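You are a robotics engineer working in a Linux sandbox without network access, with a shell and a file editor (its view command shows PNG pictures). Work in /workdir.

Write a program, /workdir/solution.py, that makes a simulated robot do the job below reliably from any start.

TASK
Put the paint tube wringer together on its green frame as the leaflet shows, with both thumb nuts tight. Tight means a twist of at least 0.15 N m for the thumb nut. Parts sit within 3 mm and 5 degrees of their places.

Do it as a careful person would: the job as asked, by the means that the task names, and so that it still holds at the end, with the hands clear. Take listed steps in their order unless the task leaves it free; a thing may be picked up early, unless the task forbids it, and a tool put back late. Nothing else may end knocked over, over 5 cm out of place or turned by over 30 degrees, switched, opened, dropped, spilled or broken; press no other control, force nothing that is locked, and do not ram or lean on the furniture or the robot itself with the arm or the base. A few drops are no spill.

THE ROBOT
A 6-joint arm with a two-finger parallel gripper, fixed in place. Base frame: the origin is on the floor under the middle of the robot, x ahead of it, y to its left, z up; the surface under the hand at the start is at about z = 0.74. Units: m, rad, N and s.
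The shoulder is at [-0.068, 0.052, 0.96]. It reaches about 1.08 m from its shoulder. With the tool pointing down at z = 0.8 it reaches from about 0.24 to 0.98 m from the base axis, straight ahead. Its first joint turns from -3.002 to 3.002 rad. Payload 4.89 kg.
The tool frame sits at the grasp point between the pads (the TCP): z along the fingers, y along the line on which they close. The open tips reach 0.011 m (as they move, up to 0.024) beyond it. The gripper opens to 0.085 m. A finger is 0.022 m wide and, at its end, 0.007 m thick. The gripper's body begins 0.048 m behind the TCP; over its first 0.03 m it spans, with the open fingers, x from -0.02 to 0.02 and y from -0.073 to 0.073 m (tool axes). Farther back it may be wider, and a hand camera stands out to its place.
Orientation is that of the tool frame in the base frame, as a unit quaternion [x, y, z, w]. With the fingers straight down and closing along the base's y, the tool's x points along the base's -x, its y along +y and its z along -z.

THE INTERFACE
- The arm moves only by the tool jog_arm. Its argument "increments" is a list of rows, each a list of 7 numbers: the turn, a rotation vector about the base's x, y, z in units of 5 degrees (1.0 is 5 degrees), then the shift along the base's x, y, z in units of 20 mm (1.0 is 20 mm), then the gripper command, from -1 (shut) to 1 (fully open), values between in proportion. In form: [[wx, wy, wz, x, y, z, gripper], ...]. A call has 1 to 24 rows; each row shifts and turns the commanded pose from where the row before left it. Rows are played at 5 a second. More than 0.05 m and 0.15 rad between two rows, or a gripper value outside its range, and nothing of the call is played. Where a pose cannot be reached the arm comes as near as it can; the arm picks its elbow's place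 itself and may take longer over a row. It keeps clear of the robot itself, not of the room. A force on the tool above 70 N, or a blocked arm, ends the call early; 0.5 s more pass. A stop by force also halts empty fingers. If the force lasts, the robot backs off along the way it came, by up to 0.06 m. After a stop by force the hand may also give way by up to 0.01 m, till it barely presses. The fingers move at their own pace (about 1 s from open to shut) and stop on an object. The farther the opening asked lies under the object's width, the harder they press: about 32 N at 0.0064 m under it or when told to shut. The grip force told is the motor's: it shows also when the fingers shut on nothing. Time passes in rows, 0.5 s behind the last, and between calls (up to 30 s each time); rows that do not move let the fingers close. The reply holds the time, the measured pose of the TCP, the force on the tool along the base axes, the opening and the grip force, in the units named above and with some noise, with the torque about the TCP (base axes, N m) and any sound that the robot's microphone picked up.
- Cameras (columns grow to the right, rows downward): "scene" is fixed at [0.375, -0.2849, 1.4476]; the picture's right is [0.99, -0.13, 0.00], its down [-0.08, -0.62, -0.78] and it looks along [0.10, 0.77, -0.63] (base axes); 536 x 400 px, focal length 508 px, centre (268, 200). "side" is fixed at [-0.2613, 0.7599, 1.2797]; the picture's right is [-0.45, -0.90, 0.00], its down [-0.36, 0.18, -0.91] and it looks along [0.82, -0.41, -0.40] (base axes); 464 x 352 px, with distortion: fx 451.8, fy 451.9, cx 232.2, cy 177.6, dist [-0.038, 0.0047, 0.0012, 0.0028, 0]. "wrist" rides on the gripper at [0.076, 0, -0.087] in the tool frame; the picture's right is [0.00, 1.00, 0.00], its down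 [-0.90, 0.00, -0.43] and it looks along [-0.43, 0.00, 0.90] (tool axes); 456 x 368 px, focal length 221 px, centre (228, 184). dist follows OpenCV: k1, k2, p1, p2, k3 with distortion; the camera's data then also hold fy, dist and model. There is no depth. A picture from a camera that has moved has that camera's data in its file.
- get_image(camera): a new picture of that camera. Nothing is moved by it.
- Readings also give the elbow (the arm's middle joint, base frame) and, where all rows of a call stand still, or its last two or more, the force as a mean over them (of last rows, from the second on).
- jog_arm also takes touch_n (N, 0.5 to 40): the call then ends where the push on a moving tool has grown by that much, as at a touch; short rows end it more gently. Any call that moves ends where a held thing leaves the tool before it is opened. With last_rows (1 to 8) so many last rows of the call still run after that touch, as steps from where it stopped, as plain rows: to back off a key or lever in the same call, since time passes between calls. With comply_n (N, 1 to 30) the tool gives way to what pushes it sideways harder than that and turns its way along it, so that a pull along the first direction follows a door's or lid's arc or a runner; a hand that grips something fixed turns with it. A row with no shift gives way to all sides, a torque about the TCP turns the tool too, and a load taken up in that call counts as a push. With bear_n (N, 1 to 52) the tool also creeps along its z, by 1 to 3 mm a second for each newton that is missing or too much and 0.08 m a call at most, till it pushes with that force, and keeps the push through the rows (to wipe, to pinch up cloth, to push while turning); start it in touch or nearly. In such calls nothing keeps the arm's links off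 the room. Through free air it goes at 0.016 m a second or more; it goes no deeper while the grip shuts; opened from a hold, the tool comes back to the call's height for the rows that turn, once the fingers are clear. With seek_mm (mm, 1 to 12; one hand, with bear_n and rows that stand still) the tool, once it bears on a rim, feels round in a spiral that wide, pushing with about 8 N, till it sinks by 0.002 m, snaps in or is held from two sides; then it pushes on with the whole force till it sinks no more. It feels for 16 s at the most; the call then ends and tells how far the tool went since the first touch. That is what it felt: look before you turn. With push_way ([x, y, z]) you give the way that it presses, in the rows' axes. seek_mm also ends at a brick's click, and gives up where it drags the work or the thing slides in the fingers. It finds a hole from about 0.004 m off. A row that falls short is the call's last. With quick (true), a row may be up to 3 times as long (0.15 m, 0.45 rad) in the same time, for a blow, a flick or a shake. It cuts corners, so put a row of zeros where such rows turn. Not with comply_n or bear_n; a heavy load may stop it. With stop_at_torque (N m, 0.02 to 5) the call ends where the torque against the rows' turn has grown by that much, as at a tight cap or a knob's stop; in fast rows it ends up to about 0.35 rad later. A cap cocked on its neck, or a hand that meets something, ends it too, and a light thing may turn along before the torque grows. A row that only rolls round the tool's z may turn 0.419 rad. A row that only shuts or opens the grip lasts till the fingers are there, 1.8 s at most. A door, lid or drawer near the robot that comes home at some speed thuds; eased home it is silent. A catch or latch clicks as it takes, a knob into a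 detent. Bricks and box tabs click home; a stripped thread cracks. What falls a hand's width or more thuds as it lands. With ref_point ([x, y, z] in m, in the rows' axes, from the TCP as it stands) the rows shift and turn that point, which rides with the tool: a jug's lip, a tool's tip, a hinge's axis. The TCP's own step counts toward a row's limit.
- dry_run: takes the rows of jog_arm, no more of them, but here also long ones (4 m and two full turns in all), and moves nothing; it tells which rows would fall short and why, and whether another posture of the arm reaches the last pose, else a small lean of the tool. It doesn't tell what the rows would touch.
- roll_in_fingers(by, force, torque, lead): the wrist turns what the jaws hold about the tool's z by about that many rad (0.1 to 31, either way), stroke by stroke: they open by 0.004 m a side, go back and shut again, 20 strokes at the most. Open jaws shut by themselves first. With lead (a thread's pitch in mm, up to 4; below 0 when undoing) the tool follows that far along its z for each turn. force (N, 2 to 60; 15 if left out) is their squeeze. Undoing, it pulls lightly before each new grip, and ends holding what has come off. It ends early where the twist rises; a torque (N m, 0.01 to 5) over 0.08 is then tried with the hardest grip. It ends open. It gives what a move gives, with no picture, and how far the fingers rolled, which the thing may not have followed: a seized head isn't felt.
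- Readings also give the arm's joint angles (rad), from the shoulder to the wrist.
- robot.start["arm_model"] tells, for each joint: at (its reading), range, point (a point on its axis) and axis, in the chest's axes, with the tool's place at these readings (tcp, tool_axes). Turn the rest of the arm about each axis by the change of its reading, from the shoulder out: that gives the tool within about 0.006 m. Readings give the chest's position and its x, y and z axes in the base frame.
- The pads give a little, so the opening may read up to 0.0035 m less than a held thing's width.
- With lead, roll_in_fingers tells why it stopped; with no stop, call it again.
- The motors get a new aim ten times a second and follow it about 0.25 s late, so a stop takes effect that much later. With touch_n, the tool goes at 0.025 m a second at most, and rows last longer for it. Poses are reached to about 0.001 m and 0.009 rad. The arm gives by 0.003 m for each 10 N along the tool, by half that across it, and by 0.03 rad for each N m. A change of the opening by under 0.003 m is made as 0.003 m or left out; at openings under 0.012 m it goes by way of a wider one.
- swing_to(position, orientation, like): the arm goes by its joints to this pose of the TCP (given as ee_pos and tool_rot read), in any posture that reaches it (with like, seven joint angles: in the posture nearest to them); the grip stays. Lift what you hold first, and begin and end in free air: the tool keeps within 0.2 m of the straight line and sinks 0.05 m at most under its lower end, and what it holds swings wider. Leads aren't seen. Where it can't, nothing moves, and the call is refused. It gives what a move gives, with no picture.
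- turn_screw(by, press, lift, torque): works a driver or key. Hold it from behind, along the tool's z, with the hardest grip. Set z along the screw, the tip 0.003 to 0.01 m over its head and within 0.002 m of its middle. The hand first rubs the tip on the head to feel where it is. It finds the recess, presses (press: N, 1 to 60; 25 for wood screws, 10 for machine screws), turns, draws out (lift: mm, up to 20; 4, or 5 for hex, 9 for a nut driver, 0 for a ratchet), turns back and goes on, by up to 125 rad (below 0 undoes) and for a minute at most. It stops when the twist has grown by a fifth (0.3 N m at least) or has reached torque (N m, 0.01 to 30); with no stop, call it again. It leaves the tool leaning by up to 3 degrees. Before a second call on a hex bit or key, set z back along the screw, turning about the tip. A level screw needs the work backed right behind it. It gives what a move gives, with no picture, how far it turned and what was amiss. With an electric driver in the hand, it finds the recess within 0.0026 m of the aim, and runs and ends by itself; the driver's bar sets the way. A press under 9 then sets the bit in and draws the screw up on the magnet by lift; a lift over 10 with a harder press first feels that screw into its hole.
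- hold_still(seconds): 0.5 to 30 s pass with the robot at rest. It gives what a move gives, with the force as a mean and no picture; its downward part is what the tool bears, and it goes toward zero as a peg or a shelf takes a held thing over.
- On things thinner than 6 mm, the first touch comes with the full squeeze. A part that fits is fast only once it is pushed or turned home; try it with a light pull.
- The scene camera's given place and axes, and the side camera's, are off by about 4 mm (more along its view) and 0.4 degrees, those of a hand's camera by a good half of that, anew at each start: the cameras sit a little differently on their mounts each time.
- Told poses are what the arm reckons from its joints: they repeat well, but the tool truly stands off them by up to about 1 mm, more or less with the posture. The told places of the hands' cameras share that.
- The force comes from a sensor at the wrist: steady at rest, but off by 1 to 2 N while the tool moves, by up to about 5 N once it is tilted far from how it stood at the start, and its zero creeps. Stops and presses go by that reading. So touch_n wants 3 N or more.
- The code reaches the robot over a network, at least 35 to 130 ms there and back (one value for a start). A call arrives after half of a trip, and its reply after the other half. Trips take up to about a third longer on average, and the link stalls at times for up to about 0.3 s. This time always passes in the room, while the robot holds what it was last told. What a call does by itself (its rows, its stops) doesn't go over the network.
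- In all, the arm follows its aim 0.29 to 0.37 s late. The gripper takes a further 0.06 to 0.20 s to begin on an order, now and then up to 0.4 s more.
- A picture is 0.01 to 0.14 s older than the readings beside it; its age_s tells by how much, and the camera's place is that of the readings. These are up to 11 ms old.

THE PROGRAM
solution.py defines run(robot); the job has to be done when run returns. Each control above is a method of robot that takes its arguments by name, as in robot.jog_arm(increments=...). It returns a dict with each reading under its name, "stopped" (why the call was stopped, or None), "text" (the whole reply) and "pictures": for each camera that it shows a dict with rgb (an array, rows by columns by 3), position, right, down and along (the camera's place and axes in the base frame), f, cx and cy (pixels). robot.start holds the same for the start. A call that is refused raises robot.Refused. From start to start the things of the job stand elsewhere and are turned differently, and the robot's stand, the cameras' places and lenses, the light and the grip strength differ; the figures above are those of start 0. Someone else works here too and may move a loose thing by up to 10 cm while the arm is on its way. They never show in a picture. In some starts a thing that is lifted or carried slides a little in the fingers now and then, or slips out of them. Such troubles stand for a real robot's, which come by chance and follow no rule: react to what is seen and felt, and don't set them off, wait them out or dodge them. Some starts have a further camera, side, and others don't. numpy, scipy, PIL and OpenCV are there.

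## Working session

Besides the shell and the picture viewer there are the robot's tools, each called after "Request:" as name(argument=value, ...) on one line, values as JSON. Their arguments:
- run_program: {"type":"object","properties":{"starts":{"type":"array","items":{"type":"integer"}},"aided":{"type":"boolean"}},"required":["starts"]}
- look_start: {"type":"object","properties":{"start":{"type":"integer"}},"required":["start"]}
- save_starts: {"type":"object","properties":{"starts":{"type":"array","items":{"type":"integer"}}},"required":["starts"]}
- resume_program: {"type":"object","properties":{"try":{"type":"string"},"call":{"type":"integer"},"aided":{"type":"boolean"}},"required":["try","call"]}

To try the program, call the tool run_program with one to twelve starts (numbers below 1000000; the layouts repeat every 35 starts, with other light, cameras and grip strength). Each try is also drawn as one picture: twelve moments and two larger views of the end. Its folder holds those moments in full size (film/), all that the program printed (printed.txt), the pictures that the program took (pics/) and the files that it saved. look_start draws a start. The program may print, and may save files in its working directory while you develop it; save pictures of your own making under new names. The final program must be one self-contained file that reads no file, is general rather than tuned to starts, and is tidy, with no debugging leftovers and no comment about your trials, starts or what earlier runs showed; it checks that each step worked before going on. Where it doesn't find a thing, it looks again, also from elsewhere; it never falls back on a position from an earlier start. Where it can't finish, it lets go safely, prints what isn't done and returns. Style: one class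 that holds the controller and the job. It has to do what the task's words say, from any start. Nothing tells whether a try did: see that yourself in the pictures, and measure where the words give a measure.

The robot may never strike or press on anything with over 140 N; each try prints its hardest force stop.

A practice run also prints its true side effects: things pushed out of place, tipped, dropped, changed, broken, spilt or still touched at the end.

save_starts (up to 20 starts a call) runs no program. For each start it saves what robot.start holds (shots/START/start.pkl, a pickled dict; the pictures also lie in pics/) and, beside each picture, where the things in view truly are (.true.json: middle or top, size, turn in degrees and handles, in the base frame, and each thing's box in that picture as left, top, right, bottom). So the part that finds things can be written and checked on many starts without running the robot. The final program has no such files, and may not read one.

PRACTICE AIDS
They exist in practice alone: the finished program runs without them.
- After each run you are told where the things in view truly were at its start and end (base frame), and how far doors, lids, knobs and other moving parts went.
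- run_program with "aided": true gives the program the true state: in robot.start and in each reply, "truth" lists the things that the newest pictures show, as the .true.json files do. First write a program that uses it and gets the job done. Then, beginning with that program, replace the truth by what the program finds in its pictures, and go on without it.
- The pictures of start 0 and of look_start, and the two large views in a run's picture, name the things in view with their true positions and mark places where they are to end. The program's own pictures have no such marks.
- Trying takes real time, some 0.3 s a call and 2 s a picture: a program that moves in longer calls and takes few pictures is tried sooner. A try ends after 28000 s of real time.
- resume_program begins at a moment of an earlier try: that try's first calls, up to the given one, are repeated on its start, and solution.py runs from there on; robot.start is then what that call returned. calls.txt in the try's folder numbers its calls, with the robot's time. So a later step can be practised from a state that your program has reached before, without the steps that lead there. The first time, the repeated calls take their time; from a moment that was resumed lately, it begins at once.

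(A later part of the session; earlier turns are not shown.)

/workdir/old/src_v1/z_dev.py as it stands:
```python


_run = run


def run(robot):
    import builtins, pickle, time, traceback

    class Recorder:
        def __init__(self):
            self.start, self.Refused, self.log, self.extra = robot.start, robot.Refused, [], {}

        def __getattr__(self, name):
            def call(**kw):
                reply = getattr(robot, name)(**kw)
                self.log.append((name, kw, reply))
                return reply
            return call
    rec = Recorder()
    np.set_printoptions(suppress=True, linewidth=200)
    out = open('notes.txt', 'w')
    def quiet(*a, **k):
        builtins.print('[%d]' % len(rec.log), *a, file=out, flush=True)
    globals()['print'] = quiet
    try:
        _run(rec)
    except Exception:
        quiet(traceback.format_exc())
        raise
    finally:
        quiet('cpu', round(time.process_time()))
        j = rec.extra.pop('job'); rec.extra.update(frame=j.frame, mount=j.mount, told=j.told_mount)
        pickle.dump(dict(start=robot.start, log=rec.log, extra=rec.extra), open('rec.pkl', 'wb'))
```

```bash
cd /workdir; cat src/a_geom.py
```

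```text
"""Assembles the paint tube wringer on its frame, guided by the hand camera and by touch."""

from itertools import product
from types import SimpleNamespace

import cv2
import numpy as np
from scipy.ndimage import gaussian_filter
from scipy.spatial import ConvexHull
from scipy.spatial.transform import Rotation

MM = 0.001
DEG = np.pi / 180
TABLE_HEIGHT = 0.74
UP = np.array([0.0, 0.0, 1.0])
FINGERS_DOWN = np.diag([-1.0, 1.0, -1.0])
FULL_OPENING = 85 * MM
LEANS = (-56 * DEG, 36 * DEG)


# Poses are 4 x 4 matrices.

def pose(position=(0, 0, 0), rotation=None):
    matrix = np.eye(4)
    matrix[:3, 3] = position
    if rotation is not None:
        matrix[:3, :3] = rotation
    return matrix


def turn(vector):
    return Rotation.from_rotvec(np.array(vector, float)).as_matrix()


def turn_vector(rotation):
    return Rotation.from_matrix(rotation).as_rotvec()


def inverse(matrix):
    return pose(-matrix[:3, 3] @ matrix[:3, :3], matrix[:3, :3].T)


def moved(matrix, shift, vector=(0, 0, 0)):
    """The pose shifted, and turned about its own origin, in the outer axes."""
    return pose(matrix[:3, 3] + shift, turn(vector) @ matrix[:3, :3])


def carry(matrix, points):
    return np.asarray(points, float) @ matrix[:3, :3].T + matrix[:3, 3]


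def unit(vectors):
    return vectors / np.maximum(np.linalg.norm(vectors, axis=-1, keepdims=True), 1e-12)


def apart(first, second):
    return np.linalg.norm(first[:3, 3] - second[:3, 3])


def turned_apart(first, second):
    return np.linalg.norm(turn_vector(first[:3, :3] @ second[:3, :3].T))


def tilt(tool):
    return np.arccos(np.clip(-tool[2, 2], -1, 1))


def backed(tool, distance):
    return tool @ pose((0, 0, -distance))


def bearing(vector):
    return np.arctan2(vector[1], vector[0])


def swing(start, end):
    """The shortest rotation vector that takes one direction to another."""
    normal = np.cross(start, end)
    return unit(normal) * np.arctan2(np.linalg.norm(normal), start @ end)


def hand_axes(heading, lean=0.0):
    """Fingers down, leaning towards the heading; the camera trails and looks that way too."""
    return turn(UP * heading) @ turn([0, -lean, 0]) @ FINGERS_DOWN


def grid(*axes):
    return np.stack(np.meshgrid(*axes, indexing="ij"), axis=-1)


# A shape has lines (edges to look for), tubes (round walls), convex solids and a rough colour.

def shape(lines=(), hulls=(), tubes=(), spacing=1.5, tone="any"):
    """Builds a shape in metres from line ends, corner clouds and (start, end, radius) in mm."""
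    points, tangents = [np.zeros((0, 3))], [np.zeros((0, 3))]
    for start, end in np.array(lines, float).reshape(-1, 2, 3):
        points.append(dotted(start, end, spacing))
        tangents.append(np.tile(unit(end - start), (len(points[-1]), 1)))
    corners = [np.array(hull, float) * MM for hull in hulls]
    return SimpleNamespace(
        points=np.vstack(points) * MM, tangents=np.vstack(tangents), corners=corners,
        solids=[np.unique(ConvexHull(c).equations.round(7), axis=0) for c in corners],
        tubes=[(np.array(a) * MM, np.array(b) * MM, radius * MM) for a, b, radius in tubes],
        radius=np.linalg.norm(np.vstack(corners), axis=1).max(), spacing=spacing * MM, tone=tone)


def dotted(start, end, spacing):
    count = max(1, round(np.linalg.norm(end - start) / spacing))
    return start + np.outer((np.arange(count) + 0.5) / count, end - start)


def layer(outline, level, axis=2):
    return np.insert(np.array(outline, float), axis, level, axis=1)


def rim(outline, level, axis=2):
    corners = layer(outline, level, axis)
    return list(zip(corners, np.roll(corners, -1, axis=0)))


def prism(outline, low, high, axis=2):
    return np.vstack([layer(outline, low, axis), layer(outline, high, axis)])


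def prism_lines(outline, low, high, axis=2):
    sides = zip(layer(outline, low, axis), layer(outline, high, axis))
    return rim(outline, low, axis) + rim(outline, high, axis) + list(sides)


def oblong(x0, x1, y0, y1):
    return [(x0, y0), (x1, y0), (x1, y1), (x0, y1)]


def ring(radius, centre=(0, 0), count=32):
    angles = np.arange(count) * 2 * np.pi / count
    return np.c_[np.cos(angles), np.sin(angles)] * radius + centre


def frame_shape():
    """The frame: x runs along the rollers towards the knob, y away from the label."""
    base, stop = oblong(-61.7, 61.7, -44.7, 44.7), oblong(-55.8, -52.5, -19.9, 19.9)
    cheek = [(8.5, 12), (35.9, 12), (27.9, 92), (10.4, 92), (8.5, 89.2)]
    upright = cheek[1:] + [(8.5, 33.8), (-8.5, 33.8)] + [(-y, z) for y, z in cheek[:0:-1]]
    lines = prism_lines(base, 0, 12) + prism_lines(stop, 12, 46.8)
    hulls, tubes = [prism(base, 0, 12), prism(stop, 12, 46.8)], []
    for side in (-1, 1):
        inner, outer, stud = side * 39.15, side * 50.85, (side * 45, side * 18)
        guide = [(inner, 12), (side * 35.3, 12), (side * 35.3, 41.7), (inner, 47.8)]
        tab = oblong(side * 61.7, side * 81.9, -11.8, 11.8)
        lines += prism_lines(upright, inner, outer, 0) + prism_lines(tab, 0, 7.4)
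        lines += rim(ring(4.3, (side * 72, 0), 16), 9.8) + rim(ring(2.9, stud, 12), 113.3)
        hulls += [prism(oblong(inner, outer, -9, 9), 12, 33.8), prism(tab, 0, 7.4),
                  prism(ring(2.9, stud, 8), 92, 113.5)]
        tubes.append(((*stud, 92), (*stud, 112), 2.9))
        for half in (-1, 1):
            lines += prism_lines(guide, half * 8.5, half * 22.2, 1)
            hulls += [prism([(half * y, z) for y, z in cheek], inner, outer, 0),
                      prism(guide, half * 8.5, half * 22.2, 1)]
    return shape(lines, hulls, tubes, 2.0, "green")


def turned_shape(sections, axis, tone, lines=(), spacing=2.0):
    """A round part from its sections (start, end, radius) along one axis."""
    lines, hulls, tubes = list(lines), [], []
    for start, end, radius in sections:
        circle = ring(radius, count=int(8 + 2 * radius))
        lines += rim(circle, start, axis) + rim(circle, end, axis)
        hulls.append(prism(circle, start, end, axis))
        tubes.append((np.eye(3)[axis] * start, np.eye(3)[axis] * end, radius))
    return shape(lines, hulls, tubes, spacing, tone)


def slider_shape(height, tone):
    """An H-shaped block: its flanges face along x and straddle an upright."""
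    half = [(9.2, -11.9), (9.2, 11.9), (6.7, 11.9), (6.7, 7.6), (-6.7, 7.6), (-6.7, 11.9)]
    boxes = oblong(-9.2, -6.7, -11.9, 11.9), oblong(6.7, 9.2, -11.9, 11.9), oblong(-9, 9, -7.6, 7.6)
    return shape(prism_lines(half + [(-x, -y) for x, y in half], -height / 2, height / 2),
                 [prism(box, -height / 2, height / 2) for box in boxes], spacing=1.0, tone=tone)


def plate_shape():
    outline = oblong(-57.7, 57.7, -27.7, 27.7)
    holes = [line for side, level in product((-1, 1), (-5, 4.8))
             for line in rim(ring(3.7, (side * 45, side * 18), 24), level)]
    return shape(prism_lines(outline, -5, 4.8) + holes, [prism(outline, -5, 4.8)], spacing=2.0, tone="green")


def rest_shape():
    """The wooden roller rest: a board with two notched rails."""
    board = oblong(-55, 55, -60, 60)
    hulls, lines = [prism(board, 0, 6)], prism_lines(board, 0, 6)
    rail = [(-60, 6), (60, 6), (60, 26), (43, 26), (43, 16), (25, 16), (25, 26)]
    for side in (-1, 1):
        hulls.append(prism(oblong(side * 39, side * 49, -60, 60), 6, 26))
        lines += prism_lines(rail + [(-y, z) for y, z in rail[:1:-1]], side * 39, side * 49, 0)
    return shape(lines, hulls, spacing=3.0, tone="wood")


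FRAME, ROLLER_REST = frame_shape(), rest_shape()
LEAFLET = shape(hulls=[prism([(-7, 0), (186, 0), (128, 266)], -224, 224, 0)])
LEAFLET_FOOT = shape(hulls=[prism(oblong(-210, 210, -7, 7), 0, 1)])
TABLE_TOP = shape(hulls=[prism(oblong(-900, 900, -900, 900), -100, 0)])
BENCH_END = shape(hulls=[prism(oblong(450, 600, -600, 600), 0, 500)])
KNOB = turned_shape([(71.5, 84.5, 20.5)], 0, "red")
ROLLER_SECTIONS = [(-33.8, 33.8, 13.3), (-50.4, -33.8, 7.9), (33.8, 50.4, 7.9)]
DRIVE_ROLLER = turned_shape(ROLLER_SECTIONS + [(50.4, 71.5, 5), (71.5, 84.5, 20.5)], 0, "grey")
UPPER_ROLLER = turned_shape(ROLLER_SECTIONS, 0, "grey")
SPACER, BLOCK, PLATE = slider_shape(12, "yellow"), slider_shape(14, "grey"), plate_shape()
NUT = turned_shape([(-2.5, 7.8, 12.8), (-8, -2.5, 8)], 2, "yellow",
                   rim(ring(3, count=16), 7.8) + rim(ring(3, count=16), -8), spacing=1.5)


def tip_reach(opening):
    """How far the finger tips stand beyond the tool's centre at an opening."""
    return np.sqrt((57.5 * MM) ** 2 - (opening / 2 - 5.7 * MM) ** 2) - 33 * MM


def finger_shape(opening):
    """The pads and the linkage behind them, in the tool's axes."""
    gap, tip = opening / 2 / MM, tip_reach(opening) / MM
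    pad = [(gap, tip + 0.3), (gap + 7.5, tip + 0.3), (gap + 7.5, tip - 38), (gap, tip - 38)]
    back = [(gap + 7, tip - 15), (gap + 15, tip - 22), (gap + 16, tip - 38), (gap + 7, tip - 38)]
    link = [(gap, tip - 38), (gap + 30, tip - 40), (74, -80), (6, -80)]
    hulls = [prism(oblong(-30, 33, -45, 45), -100, -61.5)]
    for side in (-1, 1):
        for outline, half in ((pad, 11.3), (back, 9), (link, 21)):
            hulls.append(prism([(side * y, z) for y, z in outline], -half, half, 0))
    return shape(hulls=hulls)


def tip_corners(opening):
    return np.array(list(product((-11 * MM, 11 * MM), (-opening / 2 - 7 * MM, opening / 2 + 7 * MM),
                                 [tip_reach(opening)])))


def hand_balls(opening):
    """Balls (x, y, z, radius) that fill the fingers, the hand, its camera and the wrist."""
    gap, tip = opening / 2 / MM, tip_reach(opening) / MM
    balls = [(x, gap + 3.5, tip - depth, 3.5) for x in (-8, 0, 8) for depth in (3, 9, 16, 24, 32)]
    for x in (-1, 1):
        balls += [(4 * x, gap + 8, tip - 25, 6), (4 * x, gap + 11, tip - 35, 8)]
        for share in (0, 0.33, 0.67, 1):
            balls += [(14 * x, gap + 7.5 + share * (5.7 - gap), (tip - 44.5) * (1 - share) - 77.5 * share, 6),
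                      (6 * x, gap + 25 + share * (36 - gap), (tip - 51) * (1 - share) - 78 * share, 10)]
    balls += [(0, 30, -80, 22)]
    balls += [(x, -y, z, radius) for x, y, z, radius in balls]
    balls += [(0, 0, -82, 24), (0, 0, -110, 42), (82, 0, -100, 27), (58, 0, -128, 20)]
    balls += [(0, 0, -z, 55) for z in (145, 190, 235, 280)]
    return np.array(balls) * MM


def distance_to(model, points):
    """A lower bound of the distance from each point to a shape; below zero inside."""
    return np.min([(points @ planes[:, :3].T + planes[:, 3]).max(axis=1) for planes in model.solids], axis=0)


def gap_to(things, points, limit):
    """The distance from each point to the nearest of the things, up to a limit."""
    gaps = np.full(len(points), float(limit))
    for model, placing in things:
        near = np.linalg.norm(points - placing[:3, 3], axis=1) < model.radius + limit
        if near.any():
            gaps[near] = np.minimum(gaps[near], distance_to(model, carry(inverse(placing), points[near])))
    return gaps


def first_hit(starts, rays, model):
    """How many of its own lengths each ray runs till it enters the shape; infinite if it misses."""
    result = np.full(len(rays), np.inf)
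    for planes in model.solids:
        height = starts @ planes[:, :3].T + planes[:, 3] + 0.15 * MM
        rate = rays @ planes[:, :3].T
        cut = -height / np.where(np.abs(rate) < 1e-9, 1e-9, rate)
        enter = np.where(rate <= -1e-9, cut, 0).max(axis=1, initial=0)
        leave = np.where(rate > -1e-9, cut, np.inf).min(axis=1, initial=np.inf)
        result = np.where(enter < leave, np.minimum(result, enter), result)
    return result


def hidden(points, eye, things):
    """Tells for each point whether one of the things lies between it and the eye."""
    result = np.zeros(len(points), bool)
    for model, placing in things:
        own = carry(inverse(placing), points[~result])
        result[~result] = first_hit(own, carry(inverse(placing), eye) - own, model) < 1
    return result


def underside(model, placing):
    return carry(placing, np.vstack(model.corners))[:, 2].min()


def skin(model):
    """Points on the edges of a shape and along the sides of its prisms."""
    sides = [np.linspace(*np.split(corners, 2), 7).reshape(-1, 3) for corners in model.corners]
    return np.vstack([model.points[::2]] + sides)


def outline_points(model, eye):
    """Points and tangents of the edges and round walls of a shape, as seen from the eye."""
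    points, tangents = [model.points], [model.tangents]
    for start, end, radius in model.tubes:
        axis = unit(end - start)
        out = (eye - start) - axis * ((eye - start) @ axis)
        cosine = radius / max(np.linalg.norm(out), 1e-9)
        for side in (-1, 1) if cosine < 0.9 else ():
            across = side * np.sqrt(1 - cosine ** 2) * np.cross(axis, unit(out))
            points.append(dotted(start, end, model.spacing) + radius * (cosine * unit(out) + across))
            tangents.append(np.tile(axis, (len(points[-1]), 1)))
    return np.vstack(points), np.vstack(tangents)


# The kinds of parts

def turns_about(axis, degrees):
    return [pose(rotation=turn(np.eye(3)[axis] * angle * DEG)) for angle in degrees]


def make_kind(name, model, coats, seats, flips, spans, attitudes, tips=0, entry=0, give=0, spin=None, offsets=(0,),
              proof=0.35):
    """A kind of part; lengths are given in mm.

    coats: its colours, each with the shape that bears it. seats: its places on the frame.
    flips: the axes about which a half turn leaves it as it was. spin: its axis, if it is round.
    spans: its width along each axis on which the fingers may close; the first suits the seat.
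    attitudes: the ways it lies on a table, each a turn in degrees with the number of times that
    it must be tipped over from there; the first is upright.
    tips, offsets: the level of the finger tips on it, and their places along it.
    entry: how far over its seat it first meets the frame. give: how far short still counts as home.
    proof: the score of a fit that proves the part to be there.
    """
    spins = [pose()] if spin is None else turns_about(spin, range(0, 360, 10))
    halves = [pose()] + [turns_about(axis, [180])[0] for axis in flips]
    alike = [half @ same for half, same in product(halves, spins)]
    lying = [pose(rotation=turn(np.array(vector) * DEG)) for vector, _ in attitudes]
    return SimpleNamespace(
        name=name, shape=model, coats=coats, seats=[pose(np.array(seat) * MM) for seat in seats],
        small=model.radius < 0.03, spin=spin, spins=spins, alike=alike,
        spans=[(axis, width * MM) for axis, width in spans],
        attitudes=[moved(placing, -UP * underside(model, placing)) for placing in lying],
        downs=np.array([-(placing @ same)[2, :3] for placing, same in product(lying, alike)]),
        tippings=np.repeat([count for _, count in attitudes], len(alike)),
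        tips=tips * MM, offsets=np.array(offsets) * MM, entry=entry * MM, give=give * MM, proof=proof)


UPRIGHT = ((0, 0, 0), 0)
SLIDER_ATTITUDES = [UPRIGHT, ((0, 90, 0), 1), ((90, 0, 0), 1)]
DRIVE = make_kind("drive roller", DRIVE_ROLLER, {"steel": UPPER_ROLLER, "red": KNOB}, [(1, 0, 42)], (),
                  [(1, 27)], [((0, -3.9, 0), 0)], tips=-8, entry=58, give=3.5, spin=0, offsets=(6, 0, -8, 14))
UPPER = make_kind("upper roller", UPPER_ROLLER, {"steel": UPPER_ROLLER}, [(0, 0, 70)], (2,),
                  [(1, 27)], [UPRIGHT], tips=-8, entry=30, give=6, spin=0, offsets=(0, -10, 10))
SPACERS = make_kind("brass spacer", SPACER, {"brass": SPACER}, [(-45, 0, 56), (45, 0, 56)], (0, 1, 2),
                    [(0, 19), (1, 24), (2, 12)], SLIDER_ATTITUDES, tips=0, entry=42, give=7)
BLOCKS = make_kind("pressure block", BLOCK, {"black": BLOCK}, [(-45, 0, 85), (45, 0, 85)], (0, 1, 2),
                   [(0, 19), (1, 24), (2, 14)], SLIDER_ATTITUDES, tips=-0.5, entry=14, give=6)
BRIDGE = make_kind("bridge plate", PLATE, {"pale green": PLATE}, [(0, 0, 97)], (2,),
                   [(1, 56), (2, 10)], [UPRIGHT, ((0, 90, 0), 1), ((0, 180, 0), 2), ((90, 0, 0), 2)],
                   tips=-3.5, entry=22, give=5, offsets=(0, -12, 12, -24, 24), proof=0.55)
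NUTS = make_kind("thumb nut", NUT, {"brass": NUT}, [(-45, -18, 117), (45, 18, 117)], (),
                 [(1, 26), (2, 16)], [UPRIGHT, ((0, 90, 0), 1), ((0, 49, 0), 1), ((0, 180, 0), 2)],
                 tips=-4, entry=6, give=3.8, spin=2)
REST = make_kind("roller rest", ROLLER_REST, {"wood": ROLLER_REST}, [], (2,), [], [UPRIGHT])
LEAFLET_ORDER = (DRIVE, SPACERS, UPPER, BLOCKS, BRIDGE, NUTS)
STEPS = [(kind, seat) for kind in LEAFLET_ORDER for seat in kind.seats]
CLOSING_ALONG = hand_axes(np.pi / 2), FINGERS_DOWN, turn([np.pi / 2, 0, 0]) @ FINGERS_DOWN
SWINGS = np.array(turns_about(1, range(0, 360, 5)))[:, :3, :3]


def levelled(kind, placing):
    """A round part's pose, turned about its axis so that its y is level."""
    if kind.spin is None:
        return placing
    axis = placing[:3, kind.spin]
    slope = np.arccos(np.clip(axis[2], -1, 1)) - (np.pi / 2 if kind.spin == 0 else 0)
    return pose(placing[:3, 3], turn(UP * bearing(axis)) @ turn([0, slope, 0]))


def skew(kind, first, second):
    """How far two poses of a part are turned apart, turns that leave it as it was aside."""
    traces = np.einsum("ij,kij->k", first[:3, :3].T @ second[:3, :3], np.array(kind.alike)[:, :3, :3])
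    return np.arccos(np.clip((traces.max() - 1) / 2, -1, 1))


def laying(kind, held):
    """The best way to lay down a part that has this pose in the tool: the tippings left, and the hand's lean."""
    downs = kind.downs @ held[:3, :3].T
    leans = np.arctan2(downs[:, 0], downs[:, 2])
    possible = (np.abs(downs[:, 1]) < 0.22) & (leans > LEANS[0]) & (leans < LEANS[1])
    best = np.where(possible, kind.tippings + np.abs(leans) / 10 + np.abs(downs[:, 1]), np.inf).argmin()
    return (kind.tippings[best], leans[best]) if possible[best] else (3, 0.0)
```

```bash
cd /workdir; cat src/c_ctrl.py; cat build.sh; ls runs/031_start1027 runs/031_start1027/film
```

```text
HOVER = 55 * MM
DRAG = 50 * MM
WORK_RADIUS = 0.38
NUT_TORQUES = (0.25, 0.25, 0.25, 0.22, 0.2, 0.19, 0.18, 0.18)
NUT_TRAVEL = 6 * MM
SURVEYS = (((0.25, 0.08), (0.25, -0.15), (0, -0.17), (-0.25, -0.15), (-0.25, 0.08), (0, 0.1)),
           ((-0.33, 0.1), (-0.35, -0.1), (-0.25, -0.28), (0, -0.3), (0.25, -0.28), (0.33, -0.08), (0.3, 0.12)))


class Wringer:
    """Drives the arm and puts the wringer together."""

    def __init__(self, robot):
        self.robot = robot
        self.note(robot.start)
        self.opening = FULL_OPENING
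        self.told_mount = inverse(self.tool) @ make_view(robot.start["pictures"]["wrist"]).camera
        self.mount = self.told_mount
        self.arm = self.measure_arm(robot.start)
        self.table = TABLE_HEIGHT
        self.frame = self.bare = self.held = None
        self.fixtures, self.parts, self.done = [], [], []

    # The arm

    @staticmethod
    def measure_arm(start):
        model = start["arm_model"]
        points, axes = np.array(model["point"]), np.array(model["axis"])
        links = np.diff(points[[1, 3, 4]], axis=0)
        last = np.array(model["tcp"]) - points[5]
        return SimpleNamespace(
            shoulder=points[0] + start["chest position"], offset=(points[5] - points[0]) @ axes[1],
            span=np.linalg.norm(np.cross(links, axes[1]), axis=1).sum(),
            wrist=abs(last @ axes[5]), hand=last @ axes[6], roll_limit=model["range"][6][1])

    def posture(self, tool):
        """At a tool pose: the stretch the arm has to spare, its last joint's angle, and its wrist's joints."""
        arm = self.arm
        wrist = tool[:3, 3] - arm.hand * tool[:3, 2]
        out = wrist - arm.shoulder
        swivel = bearing(out) - np.arcsin(min(1.0, arm.offset / np.hypot(*out[:2])))
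        side = np.array([-np.sin(swivel), np.cos(swivel), 0])
        ahead = unit(np.cross(tool[:3, 2], side))
        joints = wrist - arm.wrist * ahead - np.outer((0, 0.5, 1), arm.offset * side)
        return SimpleNamespace(spare=arm.span - np.linalg.norm(joints[-1] - arm.shoulder), joints=joints,
                               roll=np.arctan2(ahead @ tool[:3, 1], -ahead @ tool[:3, 0]))

    def reachable(self, tool, spare=6 * MM):
        posture = self.posture(tool)
        return spare <= posture.spare < 0.55 and abs(posture.roll) < self.arm.roll_limit - 0.12

    def pulled_in(self, tool):
        """The pose, drawn towards the shoulder as far as the arm needs."""
        inwards = unit((self.arm.shoulder - tool[:3, 3]) * (1, 1, 0))
        for _ in range(3):
            tool = moved(tool, inwards * max(0.0, 4 * MM - self.posture(tool).spare))
        return tool

    def note(self, reply):
        self.reply = reply
        self.tool = pose(reply["ee_pos"], Rotation.from_quat(reply["tool_rot"]).as_matrix())
        self.width = reply["width"]

    def follow(self, poses, rest=0, **options):
        """Plays one row for each pose and then rest still ones; tells whether all were played."""
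        poses = [self.tool] + list(poses)
        poses += poses[-1:] * rest
        grip = float(np.clip(2 * self.opening / FULL_OPENING - 1, -1, 1))
        rows = [np.r_[turn_vector(new[:3, :3] @ old[:3, :3].T) / (5 * DEG),
                      (new[:3, 3] - old[:3, 3]) / (20 * MM), grip].tolist()
                for old, new in zip(poses, poses[1:])]
        for first in range(0, len(rows), 24):
            self.note(self.robot.jog_arm(increments=rows[first:first + 24], **options))
            if self.reply["stopped"] or apart(self.tool, poses[min(first + 24, len(rows))]) > 10 * MM:
                return False
        return True

    def between(self, start, goal, step=35 * MM):
        """Poses on the straight way to the goal; the wrist turns the way that its joint allows."""
        lean = swing(start[:3, 2], goal[:3, 2])
        roll = turn_vector((turn(lean) @ start[:3, :3]).T @ goal[:3, :3])[2]
        joint = self.posture(goal).roll - self.posture(start).roll
        roll += 2 * np.pi * round((joint - roll) / (2 * np.pi))
        count = int(np.ceil(max(apart(start, goal) / step, np.hypot(roll, np.linalg.norm(lean)) / 0.14, 0.5)))
        return [pose(start[:3, 3] + share * (goal[:3, 3] - start[:3, 3]),
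                     turn(share * lean) @ start[:3, :3] @ turn(UP * share * roll))
                for share in np.arange(1, count + 1) / count]

    def obstacles(self, but=None):
        return self.fixtures + [(part.kind.shape, part.pose) for part in self.parts
                                if part is not but and part is not self.held]

    def clearance(self, tool, opening, things, load=None):
        """The least gap that the wrist, the hand and its load leave to the things; bulky bits keep off the table."""
        balls = hand_balls(opening)
        centres = np.vstack([carry(tool, balls[:, :3]), self.posture(tool).joints])
        radii = np.r_[balls[:, 3], [0.06] * 3]
        gaps = [(gap_to(things, centres, 0.09) - radii).min(),
                (centres[:, 2] - radii)[radii > 0.015].min() - self.table - 18 * MM]
        if load:
            gaps.append(gap_to(things, carry(tool @ load.grip, load.kind.shape.points[::3]), 0.03).min())
        return min(gaps)

    def travel(self, goal):
        """Goes to the goal through free air, by the lowest way that clears everything; tells whether it arrived."""
        things, ways = self.obstacles() + [(TABLE_TOP, pose(UP * self.table))], []
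        opening = max(self.width, self.opening)
        lowest = self.table + (0.075 if apart(self.tool, goal) > 0.03 else 0)
        for level in lowest + np.arange(0, 0.2, 0.015):
            tops = [self.pulled_in(moved(end, UP * max(0.0, level - end[2, 3]))) for end in (self.tool, goal)]
            across = tops[:1] + [self.pulled_in(tool) for tool in self.between(*tops, step=20 * MM)]
            gap = min(self.clearance(tool, opening, things, self.held) for tool in across)
            ways.append((min(gap, 12 * MM) - 0.02 * level, across))
            if gap >= 12 * MM:
                break
        way = [self.tool]
        for tool in max(ways, key=lambda option: option[0])[1] + [goal]:
            way += self.between(way[-1], tool) if not np.allclose(way[-1], tool) else []
        return self.follow(way[1:], rest=3)

    def go(self, goal, rest=3):
        """Goes straight to the goal."""
        return self.follow(self.between(self.tool, goal, 12 * MM), rest)

    def settle(self, goal):
        """Goes to a near goal and trims the small lag of the joints."""
        moving = self.go(goal)
        for _ in range(5):
            askew = turned_apart(goal, self.tool) > 0.6 * DEG
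            if not moving or (np.linalg.norm((goal - self.tool)[:2, 3]) < 0.45 * MM and not askew):
                break
            moving = self.go(goal if askew else moved(self.tool, 0.8 * (goal - self.tool)[:3, 3]), rest=2)

    def feel(self, shift, force, step=2 * MM):
        """Moves slowly by the shift; tells whether the tool was stopped on the way."""
        return not self.follow(self.between(self.tool, moved(self.tool, shift), step), touch_n=force)

    def set_fingers(self, opening):
        self.opening = opening
        self.follow([], rest=2)

    # Seeing

    def look(self):
        view = make_view(self.robot.get_image(camera="wrist")["pictures"]["wrist"])
        view.tool = pose(self.tool[:3, 3], view.camera[:3, :3] @ self.told_mount[:3, :3].T)
        view.camera = view.tool @ self.mount
        view.blind = silhouette(view, [(finger_shape(self.width), view.tool)], grow=2)
        return view

    def vantage(self, target, distance, heading, slope):
        """The tool pose at which the camera looks at the target, by slope degrees off straight down."""
        axes = hand_axes(heading, slope * DEG - np.arccos(self.mount[2, 2]))
        camera = target - distance * axes @ self.mount[:3, 2]
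        return pose(camera - axes @ self.mount[:3, 3], axes)

    def look_at(self, target, distance, heading, slope, lowest, screens=()):
        """Takes a picture of the target from the nearest vantage that the arm can take.

        The tool stays lowest over the table or higher, and the screens are not to hide the target.
        """
        options = product((0, 0.03, 0.07, 0.12), range(-150, 181, 15), range(0, 56, 5))
        things, self.opening = self.obstacles(), FULL_OPENING
        for back, aside, steep in sorted(options, key=lambda o: 600 * o[0] + 0.4 * abs(o[1]) + abs(o[2] - slope)):
            tool = self.vantage(target, distance + back, heading + aside * DEG, steep)
            if (tool[2, 3] > self.table + lowest and self.reachable(tool)
                    and not hidden(target[None], (tool @ self.mount)[:3, 3], screens)[0]
                    and self.clearance(tool, FULL_OPENING, things) > 15 * MM):
                self.travel(tool)
                return [self.look()]
        return []

    def look_round(self, target, stations, lowest, screens=()):
        """Takes pictures of the target from stations: degrees aside, degrees of slope and distance."""
        outward = bearing(target - self.arm.shoulder)
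        return [view for aside, slope, distance in stations
                for view in self.look_at(target, distance, outward + aside * DEG, slope, lowest, screens)]

    def circle_frame(self, lowest):
        stations = ((0, 45, 0.2), (-60, 30, 0.2), (-130, 5, 0.21), (0, 5, 0.27), (60, 30, 0.2), (115, 5, 0.21))
        return self.look_round(carry(self.frame, UP * 0.06), stations, lowest)

    def tour(self, places):
        return [view for x, y in places
                for view in self.look_at(carry(self.frame, (x, y, 0)), 0.3, bearing(self.frame[:, 1]), 15, 0.17)]

    # The frame

    def green_places(self, view):
        """Where a view shows green things as large as the frame, the largest first."""
        level = self.table + 0.03
        patches = sorted(blobs((colour_maps(view)["green"] > 0.5) & ~view.blind, 100), key=len, reverse=True)
        places = [on_level(view, patch.mean(axis=0), level) for patch in patches
                  if 0.005 < patch_area(view, patch, level) < 0.03]
        return [place for place in places if 0.3 < np.hypot(*place[:2]) < 1.15]

    def match_frame(self, view):
        for place in self.green_places(view)[:3]:
            placings = [pose((*place[:2], self.table), turn(UP * yaw * DEG)) for yaw in range(0, 180, 6)]
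            for span in (0.05, 0.02):
                score, best = search([clues(view, ["green"])], FRAME, placings, shifts_within(span, 0))[0]
                placings = [moved(best, 0, UP * yaw * DEG) for yaw in range(-12, 13, 2)]
            fit = refine([view], FRAME, best, (9, 9, 3, 0, 0, 5), reaches=(4, 3, 2, 1.5, 1.2))
            print("frame match", round(score, 2), round(fit.share, 2))  #dbg
            if score > 0.55 and fit.share > 0.25:
                return fit.pose
        return None

    def frame_leads(self):
        """Places worth a look for the frame: green things in sight, then all round the arm."""
        for picture in self.robot.start["pictures"].values():
            yield from self.green_places(make_view(picture))[:2]
        for aside in (0, 30, -30, 60, -60, 90, -90):
            angle = np.clip(bearing(self.robot.start["ee_pos"]) + aside * DEG, -2.5, 2.5)
            yield np.array([0.8 * np.cos(angle), 0.8 * np.sin(angle), self.table])

    def find_frame(self):
        for lead in self.frame_leads():
            for view in self.look_round(lead, [(0, 20, 0.42)], 0.31):
                self.frame = self.match_frame(view)
                if self.frame is not None:
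                    self.fixtures = [(FRAME, self.frame)]
                    return
        raise RuntimeError("the green frame wasn't found")

    def face_frame(self, views):
        """Turns the frame's pose so that its label is where the views show it."""
        label = layer(list(product(range(-24, 25, 3), (-37, -35, -33))), 12) * MM
        options, brightness = [self.frame, moved(self.frame, 0, UP * np.pi)], []
        for placing in options:
            points, shades = carry(placing, label), []
            for view in views:
                pixels = project(view, points)
                shown = in_picture(view, pixels) & ~hidden(points, view.camera[:3, 3], [(FRAME, placing)])
                columns, rows = pixels[shown].round().astype(int).T
                shades += list(1 - colour_maps(view)["green"][rows, columns])
            brightness.append(np.mean(shades) if shades else 0.5)
        print("label", np.round(brightness, 2))  #dbg
        self.frame = options[int(np.argmax(brightness))]

    def calibrate(self):
        """Looks at the frame from several sides and fits both its pose and the camera's mount."""
        views = []
        for lowest in (0.15, 0.2):
            views += self.circle_frame(lowest)
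            self.face_frame(views)
            fit = fit_frame_and_mount(views, self.frame)
            if fit.share > 0.5:
                break
        if fit.share < 0.3:
            raise RuntimeError("the green frame couldn't be measured")
        self.frame, self.mount, self.table = fit.pose, self.mount @ fit.mount, fit.pose[2, 3]
        self.fixtures = [(FRAME, self.frame), (BENCH_END, self.frame)]
        for view in views:
            view.camera = view.tool @ self.mount
        print("frame", np.round(self.frame[:3, 3] / MM, 1), round(bearing(self.frame[:, 0]) / DEG, 2), "share", round(fit.share, 2), "mount", np.round(self.mount[:3, 3] / MM, 2), np.round(turn_vector(fit.mount[:3, :3]) / DEG, 2))  #dbg
        return views

cd /workdir
cat src/a_geom.py src/b_view.py src/c_ctrl.py src/d_job.py > dev/lib.py
(cat dev/lib.py; echo "INJECT = ${1:-None}"; echo "CHECK = ${2:-False}"; echo "SPOT = ${3:-None}"; echo "NOWAY = ${4:-False}"; cat src/z_dev.py) > solution.py
python3 -c "import solution"
runs/031_start1027:
calls.txt
film
film.png
pics
printed.txt
solution.py

runs/031_start1027/film:
00_0s.png
01_26s.png
02_97s.png
03_127s.png
04_163s.png
05_221s.png
06_291s.png
07_374s.png
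08_467s.png
09_577s.png
10_820s.png
11_1012s.png
```

View /workdir/runs/031_start1027/film.png

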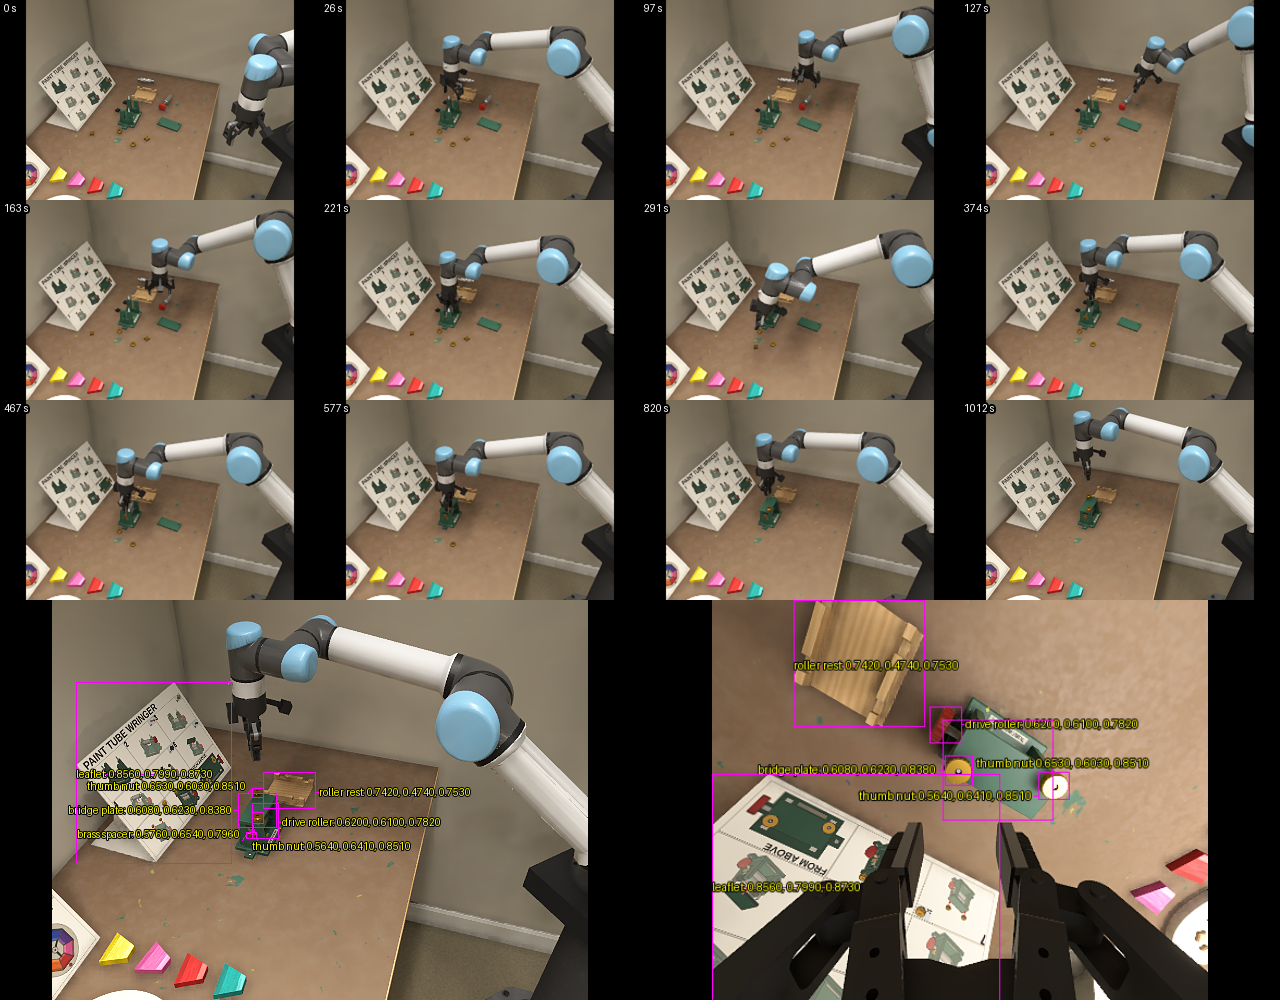

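View /workdir/runs/031_start1037/film.png

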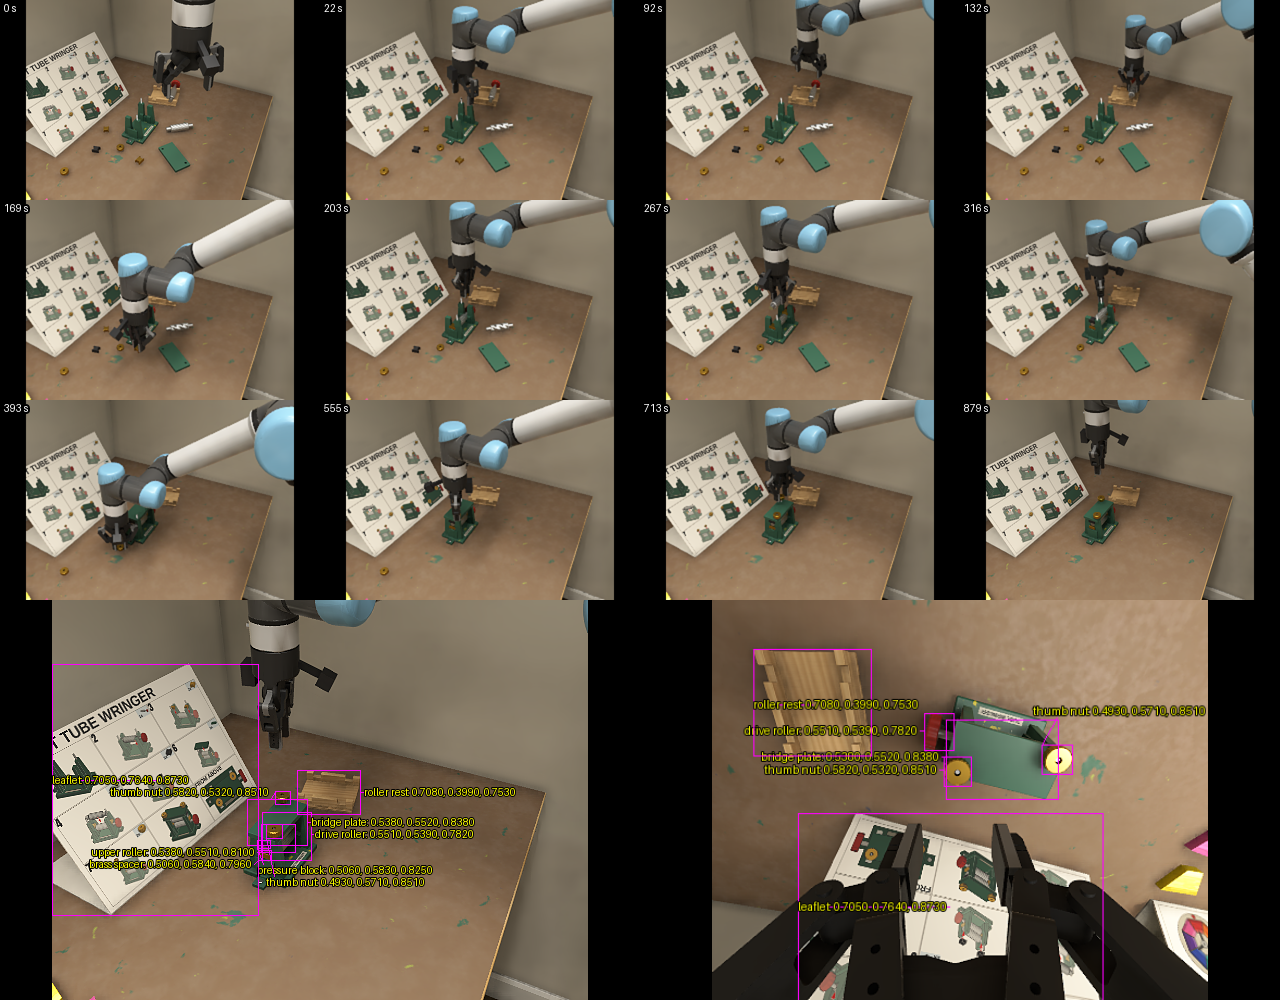

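```bash
cd /workdir; cat src/z_dev.py; cat final.py; cat dev/pics.py; ls runs/031_start1027/pics | tail -5; ls runs/031_start1037/pics | tail -5
```

```text
_run = run


def run(robot):
    import builtins, pickle, time, traceback

    rng, drops = np.random.default_rng(int(robot.start['pictures']['wrist']['rgb'].astype(int).sum())), []

    class Recorder:
        def __init__(self):
            self.start, self.Refused, self.log, self.extra, self.busy = robot.start, robot.Refused, [], {}, False

        def __getattr__(self, name):
            def call(**kw):
                job = self.extra.get('job')
                callers = [f.name for f in traceback.extract_stack()]
                if INJECT and name == 'jog_arm' and job.held and 'bring' in callers and 'insert' in callers and len(kw['increments']) > 6 and len(drops) < INJECT[1] and job.held.kind.name[:3] in INJECT[3] and drops.count(job.held.kind.name) < INJECT[4] and rng.random() < INJECT[0]:
                    rows = [list(row) for row in kw['increments']]
                    moving = max(k for k, row in enumerate(rows) if any(row[:6]) or k == 0) + 1
                    cut = int(np.clip(round(moving * rng.uniform(*INJECT[2])), 2, moving))
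                    rows = rows[:cut]
                    rows[-1][6] = 2 * (job.width + 0.012) / 0.085 - 1
                    rows = rows[:22] + [[0] * 6 + [2 * (job.width + 0.012) / 0.085 - 1]] * 2
                    self.log.append((name, dict(increments=rows), robot.jog_arm(increments=rows)))
                    rows = [[0] * 6 + [-1]] * 2
                    reply = dict(robot.jog_arm(increments=rows))
                    reply['stopped'] = 'the held thing left the tool'
                    drops.append(job.held.kind.name)
                    self.log.append((name, dict(increments=rows), reply))
                    print('inject', job.held.kind.name, np.round(carry(inverse(job.frame), reply['ee_pos']) / MM))
                    return reply
                if SPOT and name == 'jog_arm' and job.held and 'bring' in callers and 'insert' in callers and not self.busy and len(job.done) in SPOT and len(job.done) not in drops:
                    self.busy = True
                    drops.append(len(job.done))
                    spot = np.array(SPOT[len(job.done)], float) * (1, rng.choice((-1, 1)), 1) + rng.uniform(-1, 1, 3) * (12, 3, 0)
                    job.travel(pose(carry(job.frame, spot * MM), job.tool[:3, :3]))
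                    for value in (2 * (job.width + 0.012) / 0.085 - 1, -1):
                        rows = [[0] * 6 + [value]] * 2
                        reply = dict(robot.jog_arm(increments=rows))
                        self.log.append((name, dict(increments=rows), reply))
                    reply['stopped'] = 'the held thing left the tool'
                    print('inject', job.held.kind.name, np.round(spot))
                    self.busy = False
                    return reply
                reply = getattr(robot, name)(**kw)
                self.log.append((name, kw, reply))
                return reply
            return call
    rec = Recorder()
    np.set_printoptions(suppress=True, linewidth=200)
    out = open('notes.txt', 'w')
    def quiet(*a, **k):
        builtins.print('[%d]' % len(rec.log), *a, file=out, flush=True)
    globals()['print'] = quiet
    plain_tell = Wringer.tell
    def tell(self, part):
        text = plain_tell(self, part)
        found = []
        for _, _, reply in rec.log[::-1][:16]:
            found += [t for t in reply.get('truth', []) if t['name'] == part.kind.name]
        if found:
            centre = carry(part.pose, (0.0175 * (part.kind is DRIVE), 0, 0))
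            t = min(found, key=lambda t: round(np.linalg.norm(t['centre'] - centre), 2))
            text += ' | err %s yaw %d tilt %s vs %d,%d' % (np.round((centre - t['centre']) / MM, 1), (bearing(part.pose[:, 0]) / DEG - t['yaw'] + 45) % 90 - 45, t['tilt'], np.arcsin(np.clip(part.pose[2, 0], -1, 1)) / DEG, np.arccos(np.clip(part.pose[2, 2], -1, 1)) / DEG)
        return text
    Wringer.tell = tell
    if NOWAY:
        plain_way, skipped = Wringer.way_out, []
        def way_out(self, part, grip):
            shift = plain_way(self, part, grip)
            if shift.any() and not skipped:
                skipped.append(1)
                return shift * 0
            return shift
        Wringer.way_out = way_out
    try:
        _run(rec)
        job = rec.extra['job']
        if CHECK and len(job.done) == 9:
            for seat in NUTS.seats:
                def yaw():
                    job.look()
                    place = carry(job.frame @ seat, (0, 0, 0))
                    return min((t for t in rec.log[-1][2]['truth'] if t['name'] == 'thumb nut'), key=lambda t: np.linalg.norm(t['centre'] - place))['yaw']
                grip = inverse(backed(pose(UP * NUTS.tips, FINGERS_DOWN), tip_reach(0.026)))
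                tool = job.seating(NUTS, grip, moved(seat, -UP * NUT_TRAVEL))
                job.opening = 0.039
                job.travel(job.pulled_in(moved(tool, UP * 0.035)))
                job.settle(moved(tool, UP * 0.02))
                job.feel((tool - job.tool)[:3, 3], 6)
                twists = [yaw()]
                job.set_fingers(0.0)
                zero = job.reply['wrist_torque'][2]
                for _ in range(14):
                    job.follow([moved(job.tool, 0, -UP * 1.0 * DEG)], rest=2)
                    twists.append((round(zero - job.reply['wrist_torque'][2], 2), yaw()) if _ % 2 else round(zero - job.reply['wrist_torque'][2], 2))
                    if abs(zero - job.reply['wrist_torque'][2]) > 0.3:
                        break
                print('check', twists, yaw())
                job.set_fingers(0.039)
                job.go(job.pulled_in(backed(job.tool, 0.04)))
    except Exception:
        quiet(traceback.format_exc())
        builtins.print('dev error')
    finally:
        quiet('cpu', round(time.process_time()))
        j = rec.extra.pop('job'); rec.extra.update(frame=j.frame, mount=j.mount, told=j.told_mount)
        pickle.dump(dict(start=robot.start, log=rec.log, extra=rec.extra), open('rec.pkl', 'wb'))
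"""Builds the final solution.py from src/ without the debug lines, and lints it."""
import ast,re,collections
parts=[''.join(l for l in open(f'/workdir/src/{n}.py') if '#dbg' not in l).strip('\n') for n in ('a_geom','b_view','c_ctrl','d_job')]
s=parts[0]+'\n\n\n'+parts[1]+'\n\n\n# The job\n\n'+parts[2]+'\n\n'+parts[3]+'\n'
open('/workdir/solution.py','w').write(s)
tree=ast.parse(s)
words=collections.Counter(re.findall(r'\w+',s))
for n in ast.walk(tree):
    if isinstance(n,ast.FunctionDef):
        if words[n.name]<2: print('unused def',n.name)
        st={m.id for m in ast.walk(n) if isinstance(m,ast.Name) and isinstance(m.ctx,ast.Store)}|{a.arg for a in n.args.args}
        ld={m.id for m in ast.walk(n) if isinstance(m,ast.Name) and isinstance(m.ctx,ast.Load)}
        if st-ld-{'_'}: print('unused in',n.name,st-ld-{'_'})
    if isinstance(n,ast.Name) and isinstance(n.ctx,ast.Store) and words[n.id]<2: print('unused',n.id)
    if isinstance(n,ast.keyword) and n.arg and words[n.arg]<2: print('kw once',n.arg)
for i,l in enumerate(s.split('\n'),1):
    if len(l)>120 or l!=l.rstrip(): print('line',i,len(l))
print(len(s.split('\n')),'lines; prints:',s.count('print('))
import sys,cv2,numpy as np
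run,nos,cols=sys.argv[1],sys.argv[2].split(','),int(sys.argv[3])
T=[]
for n in nos:
    im=cv2.imread(f'/workdir/runs/{run}/pics/{int(n):03d}_wrist.png'); cv2.putText(im,n,(4,18),0,0.6,(0,255,255),1); T.append(im)
while len(T)%cols: T.append(T[0]*0)
cv2.imwrite('/workdir/v/m.png',np.vstack([np.hstack(T[k:k+cols]) for k in range(0,len(T),cols)]))
332_wrist.png
338_wrist.json
338_wrist.png
348_wrist.json
348_wrist.png
275_wrist.png
280_wrist.json
280_wrist.png
296_wrist.json
296_wrist.png
```

```bash
cd /workdir; ls runs/031_start1027/pics | grep png | tr '\n' ' '; echo; ls runs/031_start1037/pics | grep png | tr '\n' ' '; cat runs/031_start1027/printed.txt runs/031_start1037/printed.txt
```

```text
000_scene.png 000_side.png 000_wrist.png 004_wrist.png 007_wrist.png 009_wrist.png 012_wrist.png 014_wrist.png 017_wrist.png 019_wrist.png 022_wrist.png 024_wrist.png 027_wrist.png 029_wrist.png 032_wrist.png 034_wrist.png 037_wrist.png 039_wrist.png 042_wrist.png 044_wrist.png 047_wrist.png 049_wrist.png 052_wrist.png 054_wrist.png 057_wrist.png 059_wrist.png 062_wrist.png 064_wrist.png 067_wrist.png 069_wrist.png 072_wrist.png 074_wrist.png 076_wrist.png 080_wrist.png 082_wrist.png 085_wrist.png 087_wrist.png 090_wrist.png 099_wrist.png 101_wrist.png 108_wrist.png 111_wrist.png 119_wrist.png 124_wrist.png 135_wrist.png 138_wrist.png 149_wrist.png 151_wrist.png 153_wrist.png 156_wrist.png 158_wrist.png 160_wrist.png 162_wrist.png 165_wrist.png 172_wrist.png 174_wrist.png 182_wrist.png 197_wrist.png 199_wrist.png 201_wrist.png 204_wrist.png 206_wrist.png 208_wrist.png 216_wrist.png 218_wrist.png 224_wrist.png 226_wrist.png 233_wrist.png 238_wrist.png 249_wrist.png 251_wrist.png 259_wrist.png 263_wrist.png 269_wrist.png 271_wrist.png 279_wrist.png 281_wrist.png 286_wrist.png 289_wrist.png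 296_wrist.png 298_wrist.png 304_wrist.png 317_wrist.png 319_wrist.png 326_wrist.png 332_wrist.png 338_wrist.png 348_wrist.png 
000_scene.png 000_side.png 000_wrist.png 002_wrist.png 005_wrist.png 007_wrist.png 010_wrist.png 012_wrist.png 015_wrist.png 017_wrist.png 020_wrist.png 022_wrist.png 025_wrist.png 027_wrist.png 030_wrist.png 032_wrist.png 035_wrist.png 037_wrist.png 040_wrist.png 042_wrist.png 045_wrist.png 053_wrist.png 056_wrist.png 063_wrist.png 066_wrist.png 074_wrist.png 076_wrist.png 083_wrist.png 085_wrist.png 094_wrist.png 096_wrist.png 103_wrist.png 105_wrist.png 107_wrist.png 110_wrist.png 112_wrist.png 115_wrist.png 123_wrist.png 126_wrist.png 132_wrist.png 134_wrist.png 142_wrist.png 144_wrist.png 149_wrist.png 151_wrist.png 159_wrist.png 167_wrist.png 173_wrist.png 175_wrist.png 183_wrist.png 190_wrist.png 198_wrist.png 200_wrist.png 208_wrist.png 210_wrist.png 221_wrist.png 237_wrist.png 239_wrist.png 241_wrist.png 243_wrist.png 245_wrist.png 247_wrist.png 249_wrist.png 251_wrist.png 253_wrist.png 256_wrist.png 258_wrist.png 260_wrist.png 262_wrist.png 265_wrist.png 272_wrist.png 275_wrist.png 280_wrist.png 296_wrist.png 
```

```bash
cd /workdir/dev; python3 pics.py 031_start1027 263,269,271,279,281,286 3; cp ../v/m.png ../v/m1.png; python3 pics.py 031_start1037 167,173,175,183,190,198 3; python3 -c "
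import cv2,numpy as np
a=cv2.imread('/workdir/v/m1.png');b=cv2.imread('/workdir/v/m.png');cv2.imwrite('/workdir/v/m.png',np.vstack([a,b]))"
```

```text
(no output)
```

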